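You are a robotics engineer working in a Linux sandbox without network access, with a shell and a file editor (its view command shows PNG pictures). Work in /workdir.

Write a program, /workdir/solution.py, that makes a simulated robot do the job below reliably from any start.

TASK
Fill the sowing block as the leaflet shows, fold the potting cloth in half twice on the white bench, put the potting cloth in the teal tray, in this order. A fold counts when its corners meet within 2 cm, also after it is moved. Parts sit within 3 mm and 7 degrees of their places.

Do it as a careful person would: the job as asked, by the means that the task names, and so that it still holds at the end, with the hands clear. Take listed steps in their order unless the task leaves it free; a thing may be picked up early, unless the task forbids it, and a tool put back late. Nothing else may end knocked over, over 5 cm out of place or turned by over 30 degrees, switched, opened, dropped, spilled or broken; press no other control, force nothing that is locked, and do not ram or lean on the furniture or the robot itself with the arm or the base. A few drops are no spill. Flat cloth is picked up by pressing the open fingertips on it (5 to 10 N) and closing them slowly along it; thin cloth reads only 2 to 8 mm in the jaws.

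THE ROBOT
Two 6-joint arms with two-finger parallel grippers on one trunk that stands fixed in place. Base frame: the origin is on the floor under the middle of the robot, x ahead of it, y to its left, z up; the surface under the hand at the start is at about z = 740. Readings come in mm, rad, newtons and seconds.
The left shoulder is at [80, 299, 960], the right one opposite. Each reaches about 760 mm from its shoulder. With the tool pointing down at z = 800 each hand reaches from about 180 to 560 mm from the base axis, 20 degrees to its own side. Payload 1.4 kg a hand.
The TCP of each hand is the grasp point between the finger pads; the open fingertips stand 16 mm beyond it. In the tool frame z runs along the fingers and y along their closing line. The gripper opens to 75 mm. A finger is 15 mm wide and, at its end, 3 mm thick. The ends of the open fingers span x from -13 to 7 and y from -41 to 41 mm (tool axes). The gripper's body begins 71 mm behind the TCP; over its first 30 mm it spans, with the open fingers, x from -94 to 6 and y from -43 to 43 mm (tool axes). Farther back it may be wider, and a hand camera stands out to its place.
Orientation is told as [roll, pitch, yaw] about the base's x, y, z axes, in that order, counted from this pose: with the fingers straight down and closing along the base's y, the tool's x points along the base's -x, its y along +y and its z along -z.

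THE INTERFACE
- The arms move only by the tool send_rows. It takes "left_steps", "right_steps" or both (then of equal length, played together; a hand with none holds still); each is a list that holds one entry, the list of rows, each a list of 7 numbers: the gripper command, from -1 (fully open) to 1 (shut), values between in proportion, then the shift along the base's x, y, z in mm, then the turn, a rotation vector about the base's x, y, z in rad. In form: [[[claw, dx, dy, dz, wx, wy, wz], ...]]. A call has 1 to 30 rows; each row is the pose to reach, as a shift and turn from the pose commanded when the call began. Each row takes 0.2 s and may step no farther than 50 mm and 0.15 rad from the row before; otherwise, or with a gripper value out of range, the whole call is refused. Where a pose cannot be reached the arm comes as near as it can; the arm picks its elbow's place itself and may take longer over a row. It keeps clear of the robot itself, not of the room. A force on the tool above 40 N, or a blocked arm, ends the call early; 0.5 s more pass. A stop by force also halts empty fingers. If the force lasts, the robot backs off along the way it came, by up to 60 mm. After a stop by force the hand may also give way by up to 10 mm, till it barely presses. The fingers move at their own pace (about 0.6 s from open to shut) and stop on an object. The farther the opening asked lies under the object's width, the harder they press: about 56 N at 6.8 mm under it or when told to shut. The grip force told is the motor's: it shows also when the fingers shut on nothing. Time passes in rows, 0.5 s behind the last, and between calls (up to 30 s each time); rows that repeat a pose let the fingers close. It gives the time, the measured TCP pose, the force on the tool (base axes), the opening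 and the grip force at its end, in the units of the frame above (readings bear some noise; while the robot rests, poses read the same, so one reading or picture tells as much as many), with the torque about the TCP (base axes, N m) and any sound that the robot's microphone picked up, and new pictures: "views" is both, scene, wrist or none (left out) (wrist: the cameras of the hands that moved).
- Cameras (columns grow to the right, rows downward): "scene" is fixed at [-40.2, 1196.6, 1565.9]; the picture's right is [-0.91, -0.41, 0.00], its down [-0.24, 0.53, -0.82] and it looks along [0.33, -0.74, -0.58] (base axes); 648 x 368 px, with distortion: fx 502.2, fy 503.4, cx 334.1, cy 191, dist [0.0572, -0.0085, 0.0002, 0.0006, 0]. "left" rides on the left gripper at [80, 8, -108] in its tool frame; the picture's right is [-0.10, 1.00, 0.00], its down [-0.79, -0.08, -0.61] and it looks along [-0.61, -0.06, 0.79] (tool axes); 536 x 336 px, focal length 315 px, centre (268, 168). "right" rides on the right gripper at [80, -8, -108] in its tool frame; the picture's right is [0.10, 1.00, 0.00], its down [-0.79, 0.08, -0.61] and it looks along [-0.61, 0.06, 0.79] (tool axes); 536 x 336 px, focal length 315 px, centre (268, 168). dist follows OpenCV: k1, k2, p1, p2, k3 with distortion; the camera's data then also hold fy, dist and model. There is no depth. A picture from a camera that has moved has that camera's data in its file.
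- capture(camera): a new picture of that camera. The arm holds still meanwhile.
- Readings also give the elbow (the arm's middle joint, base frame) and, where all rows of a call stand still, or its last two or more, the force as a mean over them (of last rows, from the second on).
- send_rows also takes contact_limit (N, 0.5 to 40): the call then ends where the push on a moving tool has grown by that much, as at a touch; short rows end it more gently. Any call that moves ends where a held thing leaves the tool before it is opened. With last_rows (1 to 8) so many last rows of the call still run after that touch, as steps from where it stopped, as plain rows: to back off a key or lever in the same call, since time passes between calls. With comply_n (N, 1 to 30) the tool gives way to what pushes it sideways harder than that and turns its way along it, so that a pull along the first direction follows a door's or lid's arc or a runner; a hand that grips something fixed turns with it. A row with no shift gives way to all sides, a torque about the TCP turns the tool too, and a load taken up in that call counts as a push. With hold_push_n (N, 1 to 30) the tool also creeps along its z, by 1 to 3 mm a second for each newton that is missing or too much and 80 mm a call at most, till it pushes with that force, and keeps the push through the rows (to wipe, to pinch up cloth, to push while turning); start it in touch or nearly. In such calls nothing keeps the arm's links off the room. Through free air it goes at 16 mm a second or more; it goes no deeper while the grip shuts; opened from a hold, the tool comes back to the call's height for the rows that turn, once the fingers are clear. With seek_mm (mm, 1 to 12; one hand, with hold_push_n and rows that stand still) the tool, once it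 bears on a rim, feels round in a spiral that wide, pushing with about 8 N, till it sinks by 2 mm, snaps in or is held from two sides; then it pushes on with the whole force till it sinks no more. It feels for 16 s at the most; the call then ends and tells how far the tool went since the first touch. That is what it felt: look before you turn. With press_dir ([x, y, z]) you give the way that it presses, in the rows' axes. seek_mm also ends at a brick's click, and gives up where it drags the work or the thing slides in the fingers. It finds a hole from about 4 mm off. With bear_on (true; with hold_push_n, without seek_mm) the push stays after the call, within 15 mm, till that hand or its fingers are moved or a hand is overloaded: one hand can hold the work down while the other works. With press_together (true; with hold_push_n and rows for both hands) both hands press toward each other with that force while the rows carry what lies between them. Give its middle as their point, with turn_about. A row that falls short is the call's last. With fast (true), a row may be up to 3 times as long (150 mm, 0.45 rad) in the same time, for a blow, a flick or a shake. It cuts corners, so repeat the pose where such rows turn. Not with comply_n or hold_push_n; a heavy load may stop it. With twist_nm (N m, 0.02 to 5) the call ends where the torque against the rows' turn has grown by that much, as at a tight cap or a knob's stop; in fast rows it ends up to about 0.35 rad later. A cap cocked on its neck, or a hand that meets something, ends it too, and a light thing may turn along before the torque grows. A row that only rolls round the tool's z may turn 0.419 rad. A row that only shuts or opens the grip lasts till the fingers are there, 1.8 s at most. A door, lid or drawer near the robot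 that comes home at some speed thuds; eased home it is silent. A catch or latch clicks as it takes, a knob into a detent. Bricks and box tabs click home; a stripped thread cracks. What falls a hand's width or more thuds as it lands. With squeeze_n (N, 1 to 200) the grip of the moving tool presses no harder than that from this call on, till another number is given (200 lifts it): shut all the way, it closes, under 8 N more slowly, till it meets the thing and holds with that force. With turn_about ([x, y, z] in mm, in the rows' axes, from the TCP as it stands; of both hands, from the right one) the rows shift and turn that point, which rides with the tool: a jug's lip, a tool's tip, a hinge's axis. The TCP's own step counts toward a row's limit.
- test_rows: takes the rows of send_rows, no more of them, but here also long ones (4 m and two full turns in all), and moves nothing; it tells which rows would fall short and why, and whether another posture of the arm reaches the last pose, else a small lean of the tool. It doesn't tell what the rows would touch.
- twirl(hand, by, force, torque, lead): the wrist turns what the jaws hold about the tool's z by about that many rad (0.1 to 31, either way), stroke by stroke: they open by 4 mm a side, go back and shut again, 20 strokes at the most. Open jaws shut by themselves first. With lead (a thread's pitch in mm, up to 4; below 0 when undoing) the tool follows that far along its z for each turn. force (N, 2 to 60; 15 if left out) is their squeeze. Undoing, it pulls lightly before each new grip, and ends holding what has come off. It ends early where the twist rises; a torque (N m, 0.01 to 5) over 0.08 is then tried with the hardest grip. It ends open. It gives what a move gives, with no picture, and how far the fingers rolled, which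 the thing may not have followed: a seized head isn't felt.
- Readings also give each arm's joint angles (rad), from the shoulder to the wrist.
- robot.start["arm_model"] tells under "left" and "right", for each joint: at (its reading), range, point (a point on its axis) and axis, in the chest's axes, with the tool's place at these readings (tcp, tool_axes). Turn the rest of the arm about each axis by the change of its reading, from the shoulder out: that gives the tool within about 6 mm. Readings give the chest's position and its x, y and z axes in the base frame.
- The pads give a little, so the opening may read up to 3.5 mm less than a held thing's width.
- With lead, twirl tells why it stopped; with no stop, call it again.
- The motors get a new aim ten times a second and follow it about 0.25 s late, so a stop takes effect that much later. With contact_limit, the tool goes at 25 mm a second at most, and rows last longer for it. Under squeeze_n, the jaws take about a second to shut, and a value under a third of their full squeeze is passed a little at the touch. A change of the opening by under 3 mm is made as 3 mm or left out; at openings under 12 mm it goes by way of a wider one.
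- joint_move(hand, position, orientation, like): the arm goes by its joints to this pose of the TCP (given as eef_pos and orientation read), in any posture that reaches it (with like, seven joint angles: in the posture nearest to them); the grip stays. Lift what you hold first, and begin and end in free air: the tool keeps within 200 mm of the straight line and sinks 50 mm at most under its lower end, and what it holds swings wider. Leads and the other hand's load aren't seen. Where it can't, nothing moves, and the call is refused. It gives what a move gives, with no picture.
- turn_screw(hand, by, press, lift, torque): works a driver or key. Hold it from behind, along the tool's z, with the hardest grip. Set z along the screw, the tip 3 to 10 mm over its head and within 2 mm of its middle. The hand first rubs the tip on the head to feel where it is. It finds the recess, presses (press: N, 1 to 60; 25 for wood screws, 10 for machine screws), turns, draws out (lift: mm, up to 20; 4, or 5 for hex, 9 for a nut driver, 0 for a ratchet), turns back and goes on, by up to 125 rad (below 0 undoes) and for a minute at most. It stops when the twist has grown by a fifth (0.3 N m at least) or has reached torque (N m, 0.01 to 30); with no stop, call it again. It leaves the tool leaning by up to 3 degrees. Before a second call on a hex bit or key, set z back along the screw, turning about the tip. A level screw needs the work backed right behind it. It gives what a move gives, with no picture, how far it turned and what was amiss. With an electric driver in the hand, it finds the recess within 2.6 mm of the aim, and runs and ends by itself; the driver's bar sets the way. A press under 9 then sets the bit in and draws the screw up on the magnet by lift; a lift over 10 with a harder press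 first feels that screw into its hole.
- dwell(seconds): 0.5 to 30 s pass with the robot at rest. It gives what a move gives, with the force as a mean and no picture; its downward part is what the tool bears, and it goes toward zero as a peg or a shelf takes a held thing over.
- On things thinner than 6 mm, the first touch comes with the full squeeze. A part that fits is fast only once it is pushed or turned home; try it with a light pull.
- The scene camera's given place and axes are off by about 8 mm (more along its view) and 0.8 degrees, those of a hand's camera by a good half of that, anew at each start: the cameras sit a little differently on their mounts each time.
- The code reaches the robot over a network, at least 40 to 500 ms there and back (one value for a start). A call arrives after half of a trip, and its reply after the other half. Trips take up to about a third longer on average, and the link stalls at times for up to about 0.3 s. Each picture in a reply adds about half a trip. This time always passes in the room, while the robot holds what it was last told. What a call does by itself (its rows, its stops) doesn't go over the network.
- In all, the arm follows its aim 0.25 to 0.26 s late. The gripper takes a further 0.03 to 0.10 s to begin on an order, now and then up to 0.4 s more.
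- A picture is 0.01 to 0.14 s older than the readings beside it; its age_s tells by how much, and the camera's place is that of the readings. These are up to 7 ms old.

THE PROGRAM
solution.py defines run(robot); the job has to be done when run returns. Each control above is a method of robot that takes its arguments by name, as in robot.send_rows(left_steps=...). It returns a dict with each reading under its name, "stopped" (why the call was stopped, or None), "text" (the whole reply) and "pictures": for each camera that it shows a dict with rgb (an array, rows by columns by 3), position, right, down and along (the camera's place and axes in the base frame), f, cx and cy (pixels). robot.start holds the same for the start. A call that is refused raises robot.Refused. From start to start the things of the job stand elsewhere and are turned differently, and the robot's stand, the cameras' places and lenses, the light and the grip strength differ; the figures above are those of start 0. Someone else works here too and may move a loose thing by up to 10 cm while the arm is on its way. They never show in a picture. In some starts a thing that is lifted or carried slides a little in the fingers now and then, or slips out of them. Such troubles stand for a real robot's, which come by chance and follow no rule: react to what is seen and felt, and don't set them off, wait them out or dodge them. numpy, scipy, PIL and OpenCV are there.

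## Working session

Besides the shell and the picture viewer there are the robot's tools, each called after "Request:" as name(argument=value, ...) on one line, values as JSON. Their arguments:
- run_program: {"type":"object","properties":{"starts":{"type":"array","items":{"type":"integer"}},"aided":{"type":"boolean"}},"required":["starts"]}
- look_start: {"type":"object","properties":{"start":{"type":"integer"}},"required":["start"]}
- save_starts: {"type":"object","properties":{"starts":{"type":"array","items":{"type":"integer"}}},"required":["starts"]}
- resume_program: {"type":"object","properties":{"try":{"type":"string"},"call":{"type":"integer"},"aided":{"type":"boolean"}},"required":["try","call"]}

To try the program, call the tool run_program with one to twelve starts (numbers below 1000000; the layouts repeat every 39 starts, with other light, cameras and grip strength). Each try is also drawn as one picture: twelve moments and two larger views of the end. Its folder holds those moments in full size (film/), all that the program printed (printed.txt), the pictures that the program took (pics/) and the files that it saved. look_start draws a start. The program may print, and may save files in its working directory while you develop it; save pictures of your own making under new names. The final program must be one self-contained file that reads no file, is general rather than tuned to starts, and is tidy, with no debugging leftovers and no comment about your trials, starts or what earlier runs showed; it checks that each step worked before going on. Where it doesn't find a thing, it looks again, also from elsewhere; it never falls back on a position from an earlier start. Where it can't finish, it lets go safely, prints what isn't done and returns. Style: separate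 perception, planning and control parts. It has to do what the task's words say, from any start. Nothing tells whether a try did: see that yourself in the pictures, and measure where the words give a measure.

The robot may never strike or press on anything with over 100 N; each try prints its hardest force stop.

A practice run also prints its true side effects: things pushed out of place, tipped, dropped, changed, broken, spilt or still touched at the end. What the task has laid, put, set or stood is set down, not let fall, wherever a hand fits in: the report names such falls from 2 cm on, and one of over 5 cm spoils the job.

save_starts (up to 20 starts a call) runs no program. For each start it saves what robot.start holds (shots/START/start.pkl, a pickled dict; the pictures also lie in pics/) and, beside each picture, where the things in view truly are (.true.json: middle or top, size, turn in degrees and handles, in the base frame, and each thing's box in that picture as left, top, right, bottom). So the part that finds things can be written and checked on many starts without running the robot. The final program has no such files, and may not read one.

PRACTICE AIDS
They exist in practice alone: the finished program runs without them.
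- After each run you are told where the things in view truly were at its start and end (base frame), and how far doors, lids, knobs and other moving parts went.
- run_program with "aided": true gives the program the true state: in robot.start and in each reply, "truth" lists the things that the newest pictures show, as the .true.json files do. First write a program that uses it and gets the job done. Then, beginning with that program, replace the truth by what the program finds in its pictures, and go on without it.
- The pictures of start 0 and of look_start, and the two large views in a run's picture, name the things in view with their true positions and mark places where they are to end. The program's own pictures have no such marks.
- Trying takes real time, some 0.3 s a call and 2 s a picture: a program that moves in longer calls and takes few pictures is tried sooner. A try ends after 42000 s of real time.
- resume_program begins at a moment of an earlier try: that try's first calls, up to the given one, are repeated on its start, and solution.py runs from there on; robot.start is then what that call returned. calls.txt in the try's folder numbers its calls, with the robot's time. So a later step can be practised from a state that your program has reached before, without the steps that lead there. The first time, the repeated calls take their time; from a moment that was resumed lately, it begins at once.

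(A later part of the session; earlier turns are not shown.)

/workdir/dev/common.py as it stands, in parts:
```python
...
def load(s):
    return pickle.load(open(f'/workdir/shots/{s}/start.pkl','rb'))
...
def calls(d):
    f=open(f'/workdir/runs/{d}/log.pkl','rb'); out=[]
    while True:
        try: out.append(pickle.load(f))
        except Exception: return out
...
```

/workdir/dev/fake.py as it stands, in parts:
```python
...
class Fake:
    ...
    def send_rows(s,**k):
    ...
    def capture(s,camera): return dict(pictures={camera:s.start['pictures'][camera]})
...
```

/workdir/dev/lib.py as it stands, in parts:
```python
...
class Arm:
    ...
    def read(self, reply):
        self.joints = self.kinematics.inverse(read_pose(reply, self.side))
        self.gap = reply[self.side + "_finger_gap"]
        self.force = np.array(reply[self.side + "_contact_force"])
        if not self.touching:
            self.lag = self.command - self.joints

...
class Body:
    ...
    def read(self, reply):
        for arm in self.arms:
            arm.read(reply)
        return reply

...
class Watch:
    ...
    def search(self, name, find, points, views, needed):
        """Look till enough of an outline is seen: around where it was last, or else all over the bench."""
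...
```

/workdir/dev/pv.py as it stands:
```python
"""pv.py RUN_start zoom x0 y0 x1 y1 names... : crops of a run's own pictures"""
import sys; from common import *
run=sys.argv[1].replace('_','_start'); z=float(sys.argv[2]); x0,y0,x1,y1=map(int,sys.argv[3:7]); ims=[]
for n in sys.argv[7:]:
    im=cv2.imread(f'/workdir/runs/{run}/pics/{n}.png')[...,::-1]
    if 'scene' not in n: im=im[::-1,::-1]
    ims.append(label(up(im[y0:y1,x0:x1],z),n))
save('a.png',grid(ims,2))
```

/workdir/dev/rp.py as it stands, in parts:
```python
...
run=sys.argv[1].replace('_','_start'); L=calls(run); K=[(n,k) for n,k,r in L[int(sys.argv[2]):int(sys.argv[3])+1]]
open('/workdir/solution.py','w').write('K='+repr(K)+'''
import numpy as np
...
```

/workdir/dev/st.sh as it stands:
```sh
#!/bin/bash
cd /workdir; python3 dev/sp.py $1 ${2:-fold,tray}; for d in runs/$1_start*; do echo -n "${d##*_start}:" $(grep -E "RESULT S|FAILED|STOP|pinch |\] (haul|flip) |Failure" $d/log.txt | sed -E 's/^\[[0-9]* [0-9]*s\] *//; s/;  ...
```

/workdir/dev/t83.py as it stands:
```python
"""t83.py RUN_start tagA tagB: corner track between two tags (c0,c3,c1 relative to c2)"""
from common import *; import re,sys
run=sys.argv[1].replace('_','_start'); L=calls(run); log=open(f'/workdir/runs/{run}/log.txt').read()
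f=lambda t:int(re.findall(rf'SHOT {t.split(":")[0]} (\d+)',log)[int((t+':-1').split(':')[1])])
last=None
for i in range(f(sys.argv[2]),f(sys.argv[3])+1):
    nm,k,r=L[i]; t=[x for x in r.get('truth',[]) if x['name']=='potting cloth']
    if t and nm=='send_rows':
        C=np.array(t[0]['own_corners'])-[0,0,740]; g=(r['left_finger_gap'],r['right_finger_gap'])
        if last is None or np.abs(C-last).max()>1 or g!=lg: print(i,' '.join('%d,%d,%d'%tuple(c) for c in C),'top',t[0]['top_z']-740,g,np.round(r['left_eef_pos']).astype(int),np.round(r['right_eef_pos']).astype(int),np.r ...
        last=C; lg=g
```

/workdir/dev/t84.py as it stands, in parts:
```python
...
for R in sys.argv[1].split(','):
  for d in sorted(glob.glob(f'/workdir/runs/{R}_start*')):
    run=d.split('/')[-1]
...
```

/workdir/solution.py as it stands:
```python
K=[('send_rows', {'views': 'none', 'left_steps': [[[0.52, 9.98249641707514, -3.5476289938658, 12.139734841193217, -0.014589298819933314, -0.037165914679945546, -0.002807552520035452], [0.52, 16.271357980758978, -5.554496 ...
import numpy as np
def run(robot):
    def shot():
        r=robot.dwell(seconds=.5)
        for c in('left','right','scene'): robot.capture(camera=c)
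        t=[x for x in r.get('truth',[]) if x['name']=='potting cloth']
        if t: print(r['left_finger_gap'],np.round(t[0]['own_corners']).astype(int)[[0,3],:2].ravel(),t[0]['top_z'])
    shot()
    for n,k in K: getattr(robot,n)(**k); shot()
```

View /workdir/view/a.png

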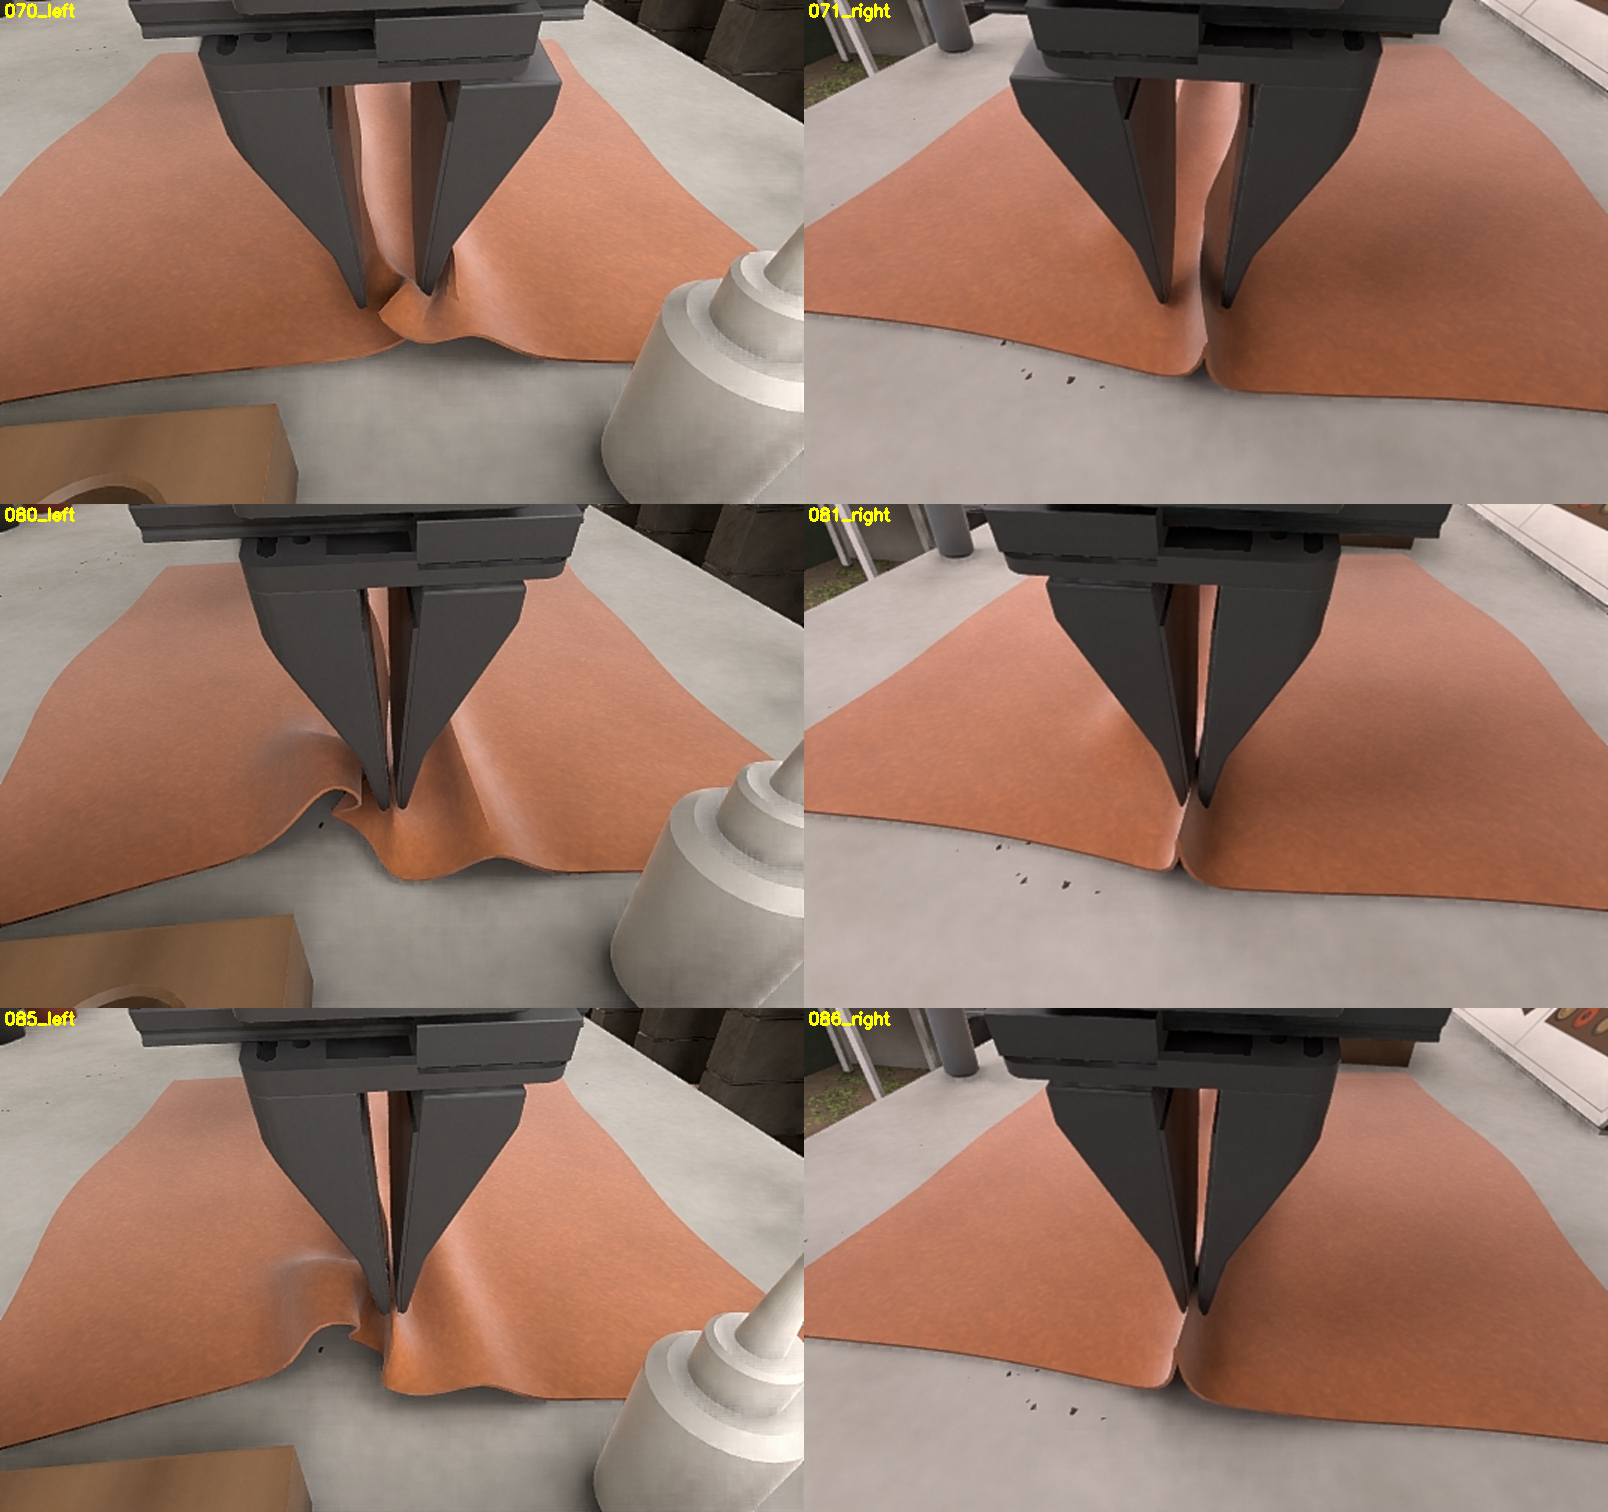

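```bash
cd /workdir; for d in dev/src_0*; do echo $d $(grep -h -o "pose_of(\[-*[0-9], 0, 0\])" $d/46_folds.py | head -1) $(grep -h "GAP, FORCE, OFFSETS" $d/46_folds.py); done
```

```text
dev/src_058 pose_of([-3, 0, 0]) GAP, FORCE, OFFSETS = 48.0, 12.0, (126, -134)
dev/src_060 pose_of([-3, 0, 0]) GAP, FORCE, OFFSETS = 48.0, 12.0, (126, -134)
dev/src_065 pose_of([-3, 0, 0]) GAP, FORCE, OFFSETS = 48.0, 12.0, (126, -134)
dev/src_066 pose_of([-3, 0, 0]) GAP, FORCE, OFFSETS = 48.0, 12.0, (126, -134)
dev/src_067 pose_of([-3, 0, 0]) GAP, FORCE, OFFSETS = 48.0, 12.0, (126, -134)
```

```bash
cd /workdir/dev; cat > rq.py <<'E'
"""rq.py RUN_start call rows: repeats the first rows of a call, then the others one by one"""
from common import *; import sys
run=sys.argv[1].replace('_','_start'); L=calls(run); n,k,r=L[int(sys.argv[2])]
open('/workdir/solution.py','w').write('K='+repr(k)+'; N='+sys.argv[3]+'''
import numpy as np
def run(robot):
    def tell(r):
        t=[x for x in r.get('truth',[]) if x['name']=='potting cloth']
        print(r['time_s'],r['left_finger_gap'],r['left_eef_pos'],r['left_contact_force'],t and np.round(t[0]['own_corners']).astype(int)[[0,3],:2].ravel(),t and t[0]['top_z'])
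    tell(robot.send_rows(**{**K,**{s:[K[s][0][:N]] for s in('left_steps','right_steps')}})); tell(robot.capture(camera='left'))
''')
print(np.round(k['left_steps'][0],3))
E
python3 rq.py 065_2 53 10
```

```text
[[-0.166 -0.     0.     0.    -0.    -0.     0.   ]
 [-0.051 -0.     0.     0.    -0.    -0.     0.   ]
 [ 0.063 -0.     0.     0.    -0.    -0.     0.   ]
 [ 0.177 -0.     0.     0.    -0.    -0.     0.   ]
 [ 0.291 -0.     0.     0.    -0.    -0.     0.   ]
 [ 0.406 -0.     0.     0.    -0.    -0.     0.   ]
 [ 0.52  -0.     0.     0.    -0.    -0.     0.   ]
 [ 0.52  -0.     0.     0.    -0.    -0.     0.   ]
 [ 0.52  -0.     0.     0.    -0.    -0.     0.   ]
 [ 0.52  -0.     0.     0.    -0.    -0.     0.   ]]
```

Request:
resume_program(try="065_start2", call=52, aided=true)

```text
start 2: the program crashed; ended at 91 s after 2 calls; force stops 0; side effects: potting cloth is still touched; picture: runs/070_start2/film.png
truly, at the start (base frame, mm): sowing block middle [602.0, 335.0, 754.0], turned -88.0 degrees; red seed tube middle [461.0, 261.0, 769.0], turned 18.0 degrees; yellow seed tube middle [381.0, 247.0, 769.0], turned -112.0 degrees; blue seed tube middle [480.0, 395.0, 769.0], turned -179.0 degrees; green seed tube middle [518.0, 515.0, 769.0], turned -113.0 degrees; purple seed tube middle [424.0, 319.0, 769.0], turned -180.0 degrees; soil tamper middle [424.0, 428.0, 775.0], turned -5.0 degrees; dust blower middle [399.0, 518.0, 782.0], turned 89.0 degrees; leaf brush middle [368.0, 426.0, 781.0], turned -34.0 degrees; dropper bottle middle [464.0, 210.0, 780.0], turned 21.0 degrees; seedling dibber middle [325.0, 114.0, 784.0], turned -52.0 degrees; potting cloth middle [538.0, 19.0, 741.0], its own corners [[355.0, 180.0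, 742.0], [369.0, -144.0, 741.0], [712.0, -135.0, 741.0], [698.0, 189.0, 741.0]], 100% lying open; white bench top [648.0, 50.0, 740.0], turned -90.0 degrees; teal tray top [562.0, -343.0, 744.0], turned -69.0 degrees
truly, at the end (base frame, mm): sowing block middle [602.0, 335.0, 754.0], turned -88.0 degrees; red seed tube middle [461.0, 261.0, 769.0], turned 18.0 degrees; yellow seed tube middle [381.0, 247.0, 769.0], turned -112.0 degrees; blue seed tube middle [480.0, 395.0, 769.0], turned -179.0 degrees; green seed tube middle [518.0, 515.0, 769.0], turned -113.0 degrees; purple seed tube middle [424.0, 319.0, 769.0], turned -180.0 degrees; soil tamper middle [424.0, 428.0, 775.0], turned -5.0 degrees; dust blower middle [399.0, 518.0, 782.0], turned 89.0 degrees; leaf brush middle [368.0, 426.0, 781.0], turned -34.0 degrees; dropper bottle middle [464.0, 210.0, 780.0], turned 21.0 degrees; seedling dibber middle [325.0, 114.0, 784.0], turned -52.0 degrees; potting cloth middle [540.0, 21.0, 742.0], its own corners [[389.0, 188.0, 742.0], [384.0, -136.0, 741.0], [697.0, -134.0, 741.0], [681.0, 189.0, 741.0]], 92% lying open; white bench top [648.0, 50.0, 740.0], turned -90.0 degrees; teal tray middle [562.0, -343.0, 752.0], turned -69.0 degrees; sowing leaflet middle [851.0, 305.0, 873.0], turned -89.0 degrees; potted blunt-leaved haworthia middle [928.0, -290.0, 778.0], turned -95.0 degrees
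90.6 16.4 [523.4, 147.9, 757.6] [0.9, -0.5, 12.3] [389 188 681 189] 758.0
Traceback (most recent call last):
  File "solution.py", line 7, in run
    tell(robot.send_rows(**{**K,**{s:[K[s][0][:N]] for s in('left_steps','right_steps')}})); tell(robot.capture(camera='left'))
                                                                                             ~~~~^^^^^^^^^^^^^^^^^^^^^^^^^^^^^^
  File "solution.py", line 6, in tell
    print(r['time_s'],r['left_finger_gap'],r['left_eef_pos'],r['left_contact_force'],t and np.round(t[0]['own_corners']).astype(int)[[0,3],:2].ravel(),t and t[0]['top_z'])
          ~^^^^^^^^^^
KeyError: 'time_s'
```

```bash
cd /workdir/dev; cat > rq.py <<'E'
"""rq.py RUN_start call rows: repeats the first rows of a call, then the others one by one"""
from common import *; import sys
run=sys.argv[1].replace('_','_start'); L=calls(run); n,k,r=L[int(sys.argv[2])]
open('/workdir/solution.py','w').write('K='+repr(k)+'; N='+sys.argv[3]+'''
import numpy as np
def run(robot):
    def tell(r):
        t=[x for x in r.get('truth',[]) if x['name']=='potting cloth']
        print(r['time_s'],r['left_finger_gap'],r['left_eef_pos'],r['left_contact_force'],t and np.round(t[0]['own_corners']).astype(int)[[0,3],:2].ravel(),t and t[0]['top_z'])
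    for a,b in zip([0]+N,N):
        tell(robot.send_rows(**{**K,**{s:[K[s][0][a:b]] for s in('left_steps','right_steps')}})); robot.capture(camera='left')
''')
E
python3 rq.py 065_2 53 [2,3,4,5,6,7]
```

```text
(no output)
```

Request:
resume_program(try="065_start2", call=52, aided=true)

```text
start 2: the program ran to its end; ended at 102 s after 12 calls; force stops 0; side effects: potting cloth is still touched; picture: runs/071_start2/film.png
truly, at the start (base frame, mm): sowing block middle [602.0, 335.0, 754.0], turned -88.0 degrees; red seed tube middle [461.0, 261.0, 769.0], turned 18.0 degrees; yellow seed tube middle [381.0, 247.0, 769.0], turned -112.0 degrees; blue seed tube middle [480.0, 395.0, 769.0], turned -179.0 degrees; green seed tube middle [518.0, 515.0, 769.0], turned -113.0 degrees; purple seed tube middle [424.0, 319.0, 769.0], turned -180.0 degrees; soil tamper middle [424.0, 428.0, 775.0], turned -5.0 degrees; dust blower middle [399.0, 518.0, 782.0], turned 89.0 degrees; leaf brush middle [368.0, 426.0, 781.0], turned -34.0 degrees; dropper bottle middle [464.0, 210.0, 780.0], turned 21.0 degrees; seedling dibber middle [325.0, 114.0, 784.0], turned -52.0 degrees; potting cloth middle [538.0, 19.0, 741.0], its own corners [[355.0, 180.0, 742.0], [369.0, -144.0, 741.0], [712.0, -135.0, 741.0], [698.0, 189.0, 741.0]], 100% lying open; white bench top [648.0, 50.0, 740.0], turned -90.0 degrees; teal tray top [562.0, -343.0, 744.0], turned -69.0 degrees
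truly, at the end (base frame, mm): sowing block middle [602.0, 335.0, 754.0], turned -88.0 degrees; red seed tube middle [461.0, 261.0, 769.0], turned 18.0 degrees; yellow seed tube middle [381.0, 247.0, 769.0], turned -112.0 degrees; blue seed tube middle [480.0, 395.0, 769.0], turned -179.0 degrees; green seed tube middle [518.0, 515.0, 769.0], turned -113.0 degrees; purple seed tube middle [424.0, 319.0, 769.0], turned -180.0 degrees; soil tamper middle [424.0, 428.0, 775.0], turned -5.0 degrees; dust blower middle [399.0, 518.0, 782.0], turned 89.0 degrees; leaf brush middle [368.0, 426.0, 781.0], turned -34.0 degrees; dropper bottle middle [464.0, 210.0, 780.0], turned 21.0 degrees; seedling dibber middle [325.0, 114.0, 784.0], turned -52.0 degrees; potting cloth middle [539.0, 21.0, 742.0], its own corners [[382.0, 186.0, 742.0], [386.0, -138.0, 741.0], [696.0, -133.0, 741.0], [678.0, 190.0, 741.0]], 92% lying open; white bench top [648.0, 50.0, 740.0], turned -90.0 degrees; teal tray middle [562.0, -343.0, 752.0], turned -69.0 degrees; sowing leaflet middle [851.0, 305.0, 873.0], turned -89.0 degrees; potted blunt-leaved haworthia middle [928.0, -290.0, 778.0], turned -95.0 degrees
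89.3 38.0 [523.5, 148.3, 757.5] [1.0, -0.4, 11.7] [359 179 694 188] 752.0
90.9 33.0 [522.4, 148.0, 757.2] [-1.5, -0.5, 12.6] [360 180 691 189] 754.0
96.6 31.2 [522.1, 148.2, 757.2] [-1.2, -0.5, 12.5] [363 180 688 189] 755.0
98.4 26.8 [522.4, 147.7, 757.3] [1.1, -0.3, 13.1] [384 188 684 188] 757.0
100.0 21.8 [521.9, 147.6, 757.3] [-2.2, -0.3, 12.9] [383 187 681 189] 757.0
101.6 18.2 [522.2, 147.6, 757.5] [-2.2, 0.2, 12.2] [382 186 678 190] 758.0
```

```bash
cd /workdir/dev; python3 pv.py 071_2 2.4 110 130 440 270 $(ls ../runs/071_start2/pics | grep png | sed 's/.png//')
```

```text
(no output)
```

View /workdir/view/a.png

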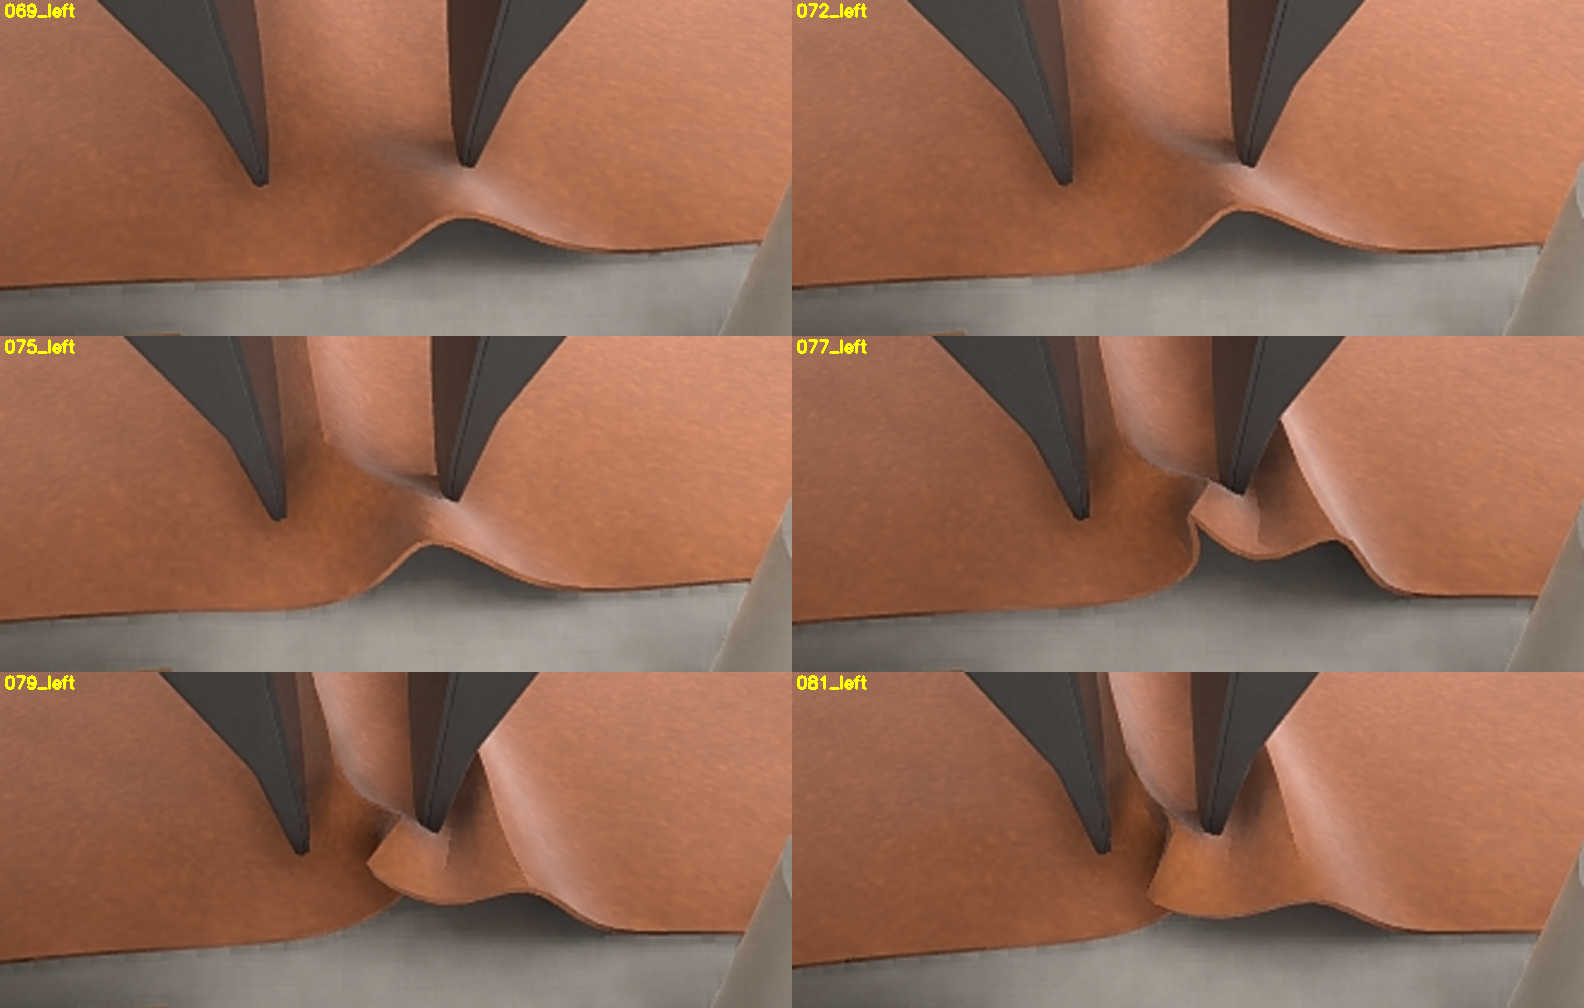

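```bash
cd /workdir/dev; grep -l -E "126" *.py | tr '\n' ' '; echo; grep -h -E "126" [a-x]*.py | grep -v -E "^CAL|array|^FARM" | cut -c1-220 | head -12
```

```text
cals.py cj.py ck.py cl.py cm.py cm_left.py cm_mirror.py lib.py t53.py t73.py 
def first_fold(site, rigs, cloth, shifts=(-3, -3), reach=(126, -134), leans=(20, 20)):
def first_fold(site, rigs, cloth, shifts=(-3, -3), reach=(126, -134), leans=(20, 20)):
def first_fold(site, rigs, cloth, shifts=(-3, -3), reach=(126, -134), leans=(20, 20)):
def first_fold(site, rigs, cloth, shifts=(-3, -3), reach=(126, -134), leans=(20, 20)):
def first_fold(site, rigs, cloth, shifts=(-3, -3), reach=(126, -134), leans=(20, 20)):
def first_fold(site, rigs, cloth, shifts=(-3, -3), reach=(126, -134), leans=(20, 20)):
    GAP, FORCE, OFFSETS = 48.0, 12.0, (126, -134)
        im=p['rgb'][::-1,::-1][126:].astype(float); im=(im*170/np.percentile(im,80)).clip(0,255).astype(np.uint8)
    im=r['pictures'][sys.argv[2]]['rgb'][::-1,::-1][126:,90:450].astype(float); ims.append(label((im*170/np.percentile(im,80)).clip(0,255).astype(np.uint8).copy(),str(b)))
```

```bash
cd /workdir/dev; cat > t86.py <<'E'
"""fold-1 result against the pinch offsets"""
import json,re,sys,numpy as np
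rows=json.load(open('t84.json')); X=[];Y=[]
for run,(sp,o,m,e) in rows.items():
    if run[:3] not in sys.argv[1] or sp>13: continue
    log=open(f'/workdir/runs/{run}/log.txt').read(); C=np.array([c.split(',') for c in re.search(r'RESULT S fold \d+ at [^|]*\| (.*)',log)[1].split()],float)
    X.append([o[0],o[1],o[6],o[7],1]); Y.append([*(C[0]-C[3]),*(C[1]-C[2])])
X,Y=np.array(X),np.array(Y); np.set_printoptions(precision=2,suppress=True); print(len(X),X.mean(0),X.std(0)); print('c0-c3, c1-c2',Y.mean(0),Y.std(0))
X[:,:4]-=X[:,:4].mean(0); print(np.linalg.lstsq(X,Y,rcond=None)[0]); print(C)
E
python3 t86.py 062,063,064,065,066,067,068
```

```text
58 [  -3.72  127.24   -3.83 -133.22    1.  ] [1.3  1.25 1.3  1.29 0.  ]
c0-c3, c1-c2 [ 3.84  5.81 -1.98  5.07] [1.11 1.34 1.03 1.26]
[[ 0.01 -0.33  0.04 -0.15]
 [-0.37 -0.26 -0.19  0.24]
 [ 0.02 -0.24 -0.21 -0.28]
 [ 0.11  0.35  0.23 -0.08]
 [ 3.84  5.81 -1.98  5.07]]
[[  84.  169.]
 [  77. -155.]
 [  79. -160.]
 [  80.  164.]]
```

```bash
cd /workdir/dev; python3 t83.py 068_18 press fold | cut -c1-170; grep -E "pinch \[|SHOT (press|pinched)" ../runs/068_start18/log.txt | cut -c1-150; echo; python3 t83.py 068_5 beak tray | cut -c1-110; ./st.sh 068 fold,tray,patted | head -12
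```

```text
559 296,-29,1 600,-65,1 605,-64,3 304,-35,3 top 23.0 (48.2, 44.0) [310 -44 760] [ 297 -184  757] [ 0.  0. 16.] [-1. -1. 15.]
560 326,-38,1 600,-70,1 605,-69,3 323,-47,29 top 30.0 (8.5, 6.2) [325 -46 760] [ 315 -184  758] [-4.  1. 17.] [-2.  1. 14.]
561 317,-37,1 600,-70,1 605,-69,3 314,-38,23 top 30.0 (24.0, 6.2) [321 -47 760] [ 315 -184  758] [-1.  1. 13.] [-2. -0. 16.]
562 331,-39,1 600,-70,1 605,-69,3 330,-39,31 top 31.0 (3.2, 6.2) [327 -47 760] [ 315 -184  758] [-2.  1. 16.] [-2.  1. 16.]
563 331,-42,4 600,-70,1 605,-69,3 330,-41,33 top 33.0 (3.0, 3.5) [327 -53 766] [ 315 -181  760] [ 1. -2.  0.] [ 1.  1. -0.]
564 333,-40,17 600,-70,1 605,-69,3 331,-40,47 top 49.0 (3.0, 3.5) [330 -50 780] [ 318 -178  776] [-1.  0. -1.] [-0.  0. -0.]
565 219,-26,129 435,-54,1 440,-52,3 219,-27,159 top 159.0 (3.0, 3.5) [216 -37 891] [ 205 -165  888] [-0. -2. -1.] [ 0. -0. -0.]
566 311,-34,105 435,-54,1 440,-52,3 316,-36,134 top 134.0 (3.0, 3.5) [312 -45 864] [ 305 -178  863] [-1.  1. -0.] [-2. -0. -1.]
571 373,-59,64 435,-54,1 440,-52,3 382,-60,93 top 93.0 (3.0, 3.5) [376 -69 824] [ 373 -199  819] [-2.  2.  0.] [-2.  1.  1.]
576 410,-61,18 435,-54,1 440,-52,3 421,-62,45 top 46.0 (2.8, 3.5) [414 -70 776] [ 406 -200  764] [-0. -0.  2.] [-1. -0.  0.]
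577 401,-63,25 437,-53,1 442,-51,3 421,-69,48 top 48.0 (29.5, 30.0) [403 -66 766] [ 397 -197  770] [ 2. -1.  0.] [ 2.  0. -0.]
578 451,-67,19 439,-54,1 444,-52,2 461,-68,5 top 35.0 (29.5, 30.0) [453 -68 765] [ 444 -200  770] [-2.  0.  0.] [-1. -0.  0.]
579 453,-66,15 438,-53,0 443,-52,1 460,-67,5 top 35.0 (29.5, 29.5) [450 -66 758] [ 438 -205  758] [ 1. -1. 16.] [-0.  1. 12.]
580 451,-64,17 436,-52,1 440,-50,1 458,-65,5 top 34.0 (29.5, 30.0) [449 -65 763] [ 434 -204  764] [-2.  2.  0.] [-0.  1. -1.]
581 447,-65,21 437,-52,1 441,-51,3 458,-66,7 top 34.0 (29.5, 30.0) [451 -71 840] [ 444 -203  848] [-4.  3. -2.] [-5. -0. -1.]
583 447,-65,21 437,-52,1 441,-51,3 458,-66,7 top 34.0 (29.5, 0.0) [266 520 984] [ 379 -164  939] [0. 0. 0.] [ 0.  0. -0.]
[460 752s]   pinch [2.5, 2.5]
[559 939s] SHOT press 559 296,-29,1 600,-65,1 605,-64,3 304,-35,3 top 23 g 48.2 44.0
[560 943s]   pinch [8.5, 6.2]
[562 948s]   pinch [3.2, 6.2]
[564 950s] SHOT pinched 564 333,-40,17 600,-70,1 605,-69,3 331,-40,47 top 49 g 3.0 3.5

606 531,-53,13 534,-54,1 533,-51,3 539,-51,13 top 29.0 (30.4, 42.9) [271 522 982] [ 557 -232  769] [0. 1. 0.] 
607 527,-59,14 534,-54,1 533,-51,3 539,-51,13 top 31.0 (30.4, 9.5) [271 522 982] [ 564 -223  761] [0. 0. 0.] [
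608 518,-66,14 534,-55,1 533,-51,3 539,-51,13 top 30.0 (30.4, 2.9) [271 522 982] [ 567 -221  764] [ 0. -0.  0.
609 501,-106,13 518,-94,1 517,-90,3 523,-90,13 top 76.0 (30.4, 2.6) [271 522 982] [ 553 -242  817] [0. 0. 1.] 
610 469,-341,17 491,-320,5 490,-316,7 495,-314,17 top 40.0 (30.4, 2.8) [271 522 982] [ 548 -478  777] [ 0.  1.
611 469,-340,16 491,-320,5 490,-316,7 495,-314,17 top 34.0 (30.4, 21.7) [271 522 982] [ 547 -478  775] [ 1. -0
613 469,-340,17 491,-320,5 490,-316,7 495,-314,17 top 34.0 (30.4, 0.0) [271 522 982] [ 539 -435  944] [-0.  1.
0    g3.7/3.4 | fold 18/7 3,2,15 5,-3,13 -1,-4,-2 | G2.9 | tray 18/10 1,5,14 3,-4,13 -2,-3,-2 | patted 16/10 -6,0,10 -1,7,9 4,0,-2
1    g8.2/3.8 | fold 18/8 -6,4,14 -3,-3,14 -3,-2,-2 | G3.1 | tray 20/12 -6,7,16 -3,-4,15 -4,-2,-2 | patted 17/12 -6,-7,12 4,0,13 3,-4,-2
3    g3.8/3.2 | fold 14/8 -1,0,10 4,-6,10 -4,-2,-2 | G3.5 | tray 16/10 -2,4,13 4,-5,11 -5,-1,-2 | patted 15/9 -4,1,11 5,2,10 -1,-5,-2
5    g5.2/4.6 | fold 14/8 -3,0,10 2,-6,10 -3,-2,-2 | G2.9 | tray 37/37 -28,15,10 3,-4,10 -4,-2,-2 | patted 37/37 -21,-24,10 5,2,10 1,-4,-2
8    g4.4/10.3 | fold 17/13 6,-3,10 8,-9,9 -3,-2,-2 | G3.0 | tray 18/13 3,2,12 8,-9,10 -3,-2,-2 | patted 17/13 -2,4,10 8,9,9 2,-3,-2
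9    g4.0/3.8 | fold 16/9 2,0,12 4,-6,11 -5,-3,-2 | G2.9 | tray 16/8 2,2,12 3,-5,10 -4,-3,-2 | patted 16/8 -2,2,12 5,3,10 3,-4,-2
15   g3.1/7.3 | fold 18/14 2,-6,12 2,-14,10 -6,-2,-2 | G3.1 | tray 19/14 3,-5,13 3,-13,11 -5,-2,-2 | patted 19/14 6,1,12 13,-3,11 -1,-5,-2
17   g4.1/4.3 | fold 12/7 -5,0,9 0,-5,10 -2,-5,-2 | G1.4 | tray 14/7 -1,3,10 1,-4,10 -4,-3,-2 | patted 13/8 -4,0,9 4,-1,10 1,-5,-2
18   g3.0/3.5 | fold 26/25 9,-13,18 20,-11,4 -4,-2,-2 | G2.8 | tray 21/19 -2,-5,18 14,-9,5 -4,-2,-2 | patted 20/20 5,4,12 11,12,3 1,-5,-2
19   g4.2/3.0 | fold 14/7 0,1,10 3,-3,10 -4,-2,-2 | G3.0 | tray 15/8 0,4,11 5,-2,10 -3,-3,-2 | patted 14/8 -4,1,10 3,4,10 2,-4,-2
20   
21   g3.4/3.4 | fold 14/11 3,-2,10 7,-7,3 -4,-4,-2 | G4.1 | tray 16/14 -2,5,11 7,-6,2 -3,-5,-2 | patted 16/14 -5,0,11 8,4,2 3,-5,-2
```

```bash
cd /workdir/dev; cat > t87.py <<'E'
"""flip: gaps of the closings, corners at press (c3-c0) and after the pinch (heights over the left TCP), result"""
from common import *; import re,sys,glob
for R in sys.argv[1].split(','):
  for d in sorted(glob.glob(f'/workdir/runs/{R}_start*'),key=lambda d:int(d.split('start')[-1])):
    log=open(d+'/log.txt').read(); m=re.search(r'SHOT press (\d+) (\S+ \S+ \S+ \S+).*?SHOT pinched (\d+) (\S+ \S+ \S+ \S+).*?RESULT P fold (\d+) at [^|]*\| ([^\n]*)',log,re.S)
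    if not m: continue
    P=lambda s:np.array([c.split(',') for c in s.split()],float); A,B,E=P(m[2]),P(m[4]),P(m[6]); L=calls(d.split('/')[-1])
    g=re.findall(r'pinch \[(.*?)\]',m[0]); e=np.array(L[int(m[3])][2]['left_eef_pos'])-[0,0,740]; e0=np.array(L[int(m[1])][2]['left_eef_pos'])-[0,0,740]
    f=lambda v:','.join('%3.0f'%x for x in v)
    print(R,d.split('start')[-1].ljust(3),'c0@',f((A[0]-e0)[:2]),'c3-c0',f((A[3]-A[0])[:2]),'| c0',f(B[0]-e),'c3',f(B[3]-e),'|',m[5],f(E[0]-E[2]),' ',f(E[3]-E[2]),'|',' > '.join(x.replace(', ','/') for x in g))
E
python3 t87.py 066,067,068
```

```text
Traceback (most recent call last):
  File "/workdir/dev/t87.py", line 8, in <module>
    g=re.findall(r'pinch \[(.*?)\]',m[0]); e=np.array(L[int(m[3])][2]['left_eef_pos'])-[0,0,740]; e0=np.array(L[int(m[1])][2]['left_eef_pos'])-[0,0,740]
                                                      ~~~~~~~~~~~~~~~^^^^^^^^^^^^^^^^
KeyError: 'left_eef_pos'
```

```bash
cd /workdir/dev; python3 - <<'E'
s=open('t87.py').read()
s=s.replace("e=np.array(L[int(m[3])][2]['left_eef_pos'])-[0,0,740]; e0=np.array(L[int(m[1])][2]['left_eef_pos'])-[0,0,740]","e,e0=(next(np.array(r['left_eef_pos'])-[0,0,740] for _,_,r in L[int(n)::-1] if 'left_eef_pos' in r) for n in (m[3],m[1]))")
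open('t87.py','w').write(s)
E
python3 t87.py 066,067,068
```

```text
066 2   c0@  -7, 18 c3-c0   6, -3 | c0   4, 16,-25 c3   3, 11,-21 | 16   5, -3     7, -9 | 3.9/4.4
066 11  c0@ -12, 22 c3-c0   4, -5 | c0   0, 14,-23 c3  -1, 14,-18 | 18   8, -8    12, -9 | 3.9/4.9
066 12  c0@  -9, 15 c3-c0   5, -5 | c0   3,  6,-21 c3   3,  6,-16 | 18   9, -8    13, -7 | 3.9/6.6 > 3.9/5.6
066 13  c0@ -12, 22 c3-c0   6, -4 | c0   4, 18,-25 c3   0,  8,-15 | 27  10, -4    11,-18 | 3.1/9.7 > 3.1/11.7 > 3.1/9.6
066 16  c0@ -12,  8 c3-c0   5, -5 | c0   3,  3,-21 c3   2,  1,-16 | 25  14, -4    17, -8 | 6.2/4.9
066 23  c0@ -14, 18 c3-c0   6, -6 | c0   2, 13,-22 c3   1, 13,  6 | 17   5, -8    10, -6 | 7.6/7.6 > 7.9/3.6 > 9.0/3.2
066 55  c0@ -13, 10 c3-c0   7, -6 | c0   3,  6,-20 c3   0, -2,  9 | 19   5, -3    10,-11 | 4.0/10.2 > 4.0/3.5
066 94  c0@ -11, 10 c3-c0   7, -5 | c0   4,  4,-21 c3   0, -2,  9 | 16   3, -6     7,-11 | 4.2/3.8
066 133 c0@  -9,  9 c3-c0   5, -5 | c0   6,  5,-21 c3   2,  0,  7 | 15   1, -2     5, -9 | 9.5/3.5 > 5.5/3.5
066 172 c0@ -12, 10 c3-c0   5, -5 | c0   5,  8,-20 c3   2, -2,-17 | 17   7,  1     8, -6 | 6.8/7.6 > 6.5/11.8 > 5.3/11.0
066 211 c0@ -12,  7 c3-c0   7, -4 | c0   3,  7,-20 c3   1, -1,  9 | 25   0, -7    15,-15 | 8.3/10.9 > 3.2/9.4 > 3.2/8.5
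066 250 c0@ -12,  7 c3-c0   6, -4 | c0   5,  6,-21 c3   4,  2,  9 | 20  -7, -7     4, -8 | 9.7/8.5 > 4.1/10.8 > 4.1/8.5
067 2   c0@  -9, 19 c3-c0   5, -7 | c0   5, 16,-25 c3   1,  1,-15 | 20   4, -3     5,-15 | 8.1/5.2 > 3.4/5.2
067 11  c0@ -15, 19 c3-c0   6, -3 | c0  -1, 18,-21 c3  -1, 13,-17 | 16  10, -1    12, -3 | 7.0/4.7 > 6.0/4.7
067 12  c0@ -12, 12 c3-c0   6, -2 | c0   5, 10,-20 c3   2, 11, 10 | 17   2,  0     7, -4 | 8.5/3.8 > 3.2/3.8
067 13  c0@ -12, 20 c3-c0   4, -5 | c0   2, 18,-26 c3   1, 10,-20 | 16   5, -1     7, -7 | 7.0/4.0 > 4.2/4.0
067 16  c0@ -17, 10 c3-c0   4, -5 | c0   3,  0,-21 c3   2, -1,-17 | 19  -3,  2    12, -3 | 3.8/4.1
067 23  c0@ -14, 17 c3-c0   4, -4 | c0  -1, 13,-23 c3  -2, 12,-19 | 15   1, -5     5, -7 | 4.3/6.5 > 4.3/5.8
067 55  c0@ -10,  9 c3-c0   3, -5 | c0   3,  5,-20 c3   2,  2,-18 | 15   3, -5     5, -5 | 4.0/3.8
067 94  c0@ -11, 11 c3-c0   6, -5 | c0  -7, 13,-32 c3   0,  5, -1 | 16  -5,  5     8, -2 | 10.9/4.8 > 9.6/4.8 > 9.6/4.8
067 133 c0@ -11,  8 c3-c0   6, -5 | c0   5,  7,-19 c3   2, -0,  9 | 15   0,  2     6, -7 | 8.8/11.2 > 9.5/10.2 > 3.0/9.0
067 172 c0@ -10, 12 c3-c0   4, -6 | c0   4,  9,-19 c3   2,  0,-15 | 13   2,  1     6, -6 | 6.8/9.1 > 6.5/11.4 > 6.1/11.4
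067 211 c0@ -10,  7 c3-c0   5, -4 | c0   2,  6,-20 c3   1,  0,-16 | 14   0,  1     3, -4 | 6.4/5.0 > 5.9/5.0
067 250 c0@ -12, 10 c3-c0   7, -6 | c0   4,  7,-20 c3  -0, -1, 10 | 16   4, -3     7, -9 | 4.8/5.1
068 0   c0@ -18, 15 c3-c0   6, -5 | c0  -2, 13,-22 c3  -2,  9,-18 | 18   3,  2     5, -3 | 6.6/6.1 > 4.4/6.1
068 1   c0@ -17, 10 c3-c0   4, -5 | c0   1,  8,-18 c3  -0, -3,-13 | 18  -5,  4    -2, -4 | 7.4/4.1 > 7.6/4.1 > 8.2/4.1
068 3   c0@ -11, 31 c3-c0   4, -5 | c0   2, 26,-30 c3   1, 20,-26 | 14  -1,  0     4, -5 | 4.2/3.5
068 5   c0@ -13, 19 c3-c0   6, -6 | c0   3, 18,-24 c3   3, 12,-21 | 14  -3,  0     2, -7 | 5.8/5.5
068 8   c0@ -14, 26 c3-c0   5, -5 | c0  -1, 24,-25 c3  -1, 18,-22 | 17   6, -3     8,-10 | 6.2/11.0 > 6.0/10.8 > 6.0/10.8
068 9   c0@ -24, 11 c3-c0   5, -4 | c0  -9, 15,-17 c3  -8,  6,-15 | 16   2,  0     3, -6 | 6.6/4.0 > 6.5/4.0 > 4.2/4.0
068 15  c0@ -13, 15 c3-c0   6, -8 | c0   5, 11,-20 c3  -1, -5, -8 | 18   2, -5     2,-14 | 9.8/8.8 > 7.7/7.3 > 8.0/8.0
068 17  c0@ -14,  9 c3-c0   5, -5 | c0   1,  8,-19 c3   0,  3,-15 | 12  -5,  0     1, -5 | 4.3/4.6
068 18  c0@ -14, 14 c3-c0   8, -6 | c0   3, 10,-23 c3   1, 10,  7 | 26   8,-13    19,-11 | 8.5/6.2 > 3.2/6.2
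068 19  c0@ -11, 23 c3-c0   4, -6 | c0   2, 17,-25 c3   2, 14,-23 | 14  -1,  1     3, -3 | 4.4/8.7 > 4.4/7.8 > 4.4/8.4
068 21  c0@ -16,  5 c3-c0   6, -2 | c0  -2,  3,-16 c3  -3,  2, 14 | 14   3, -2     7, -7 | 3.7/3.4
```

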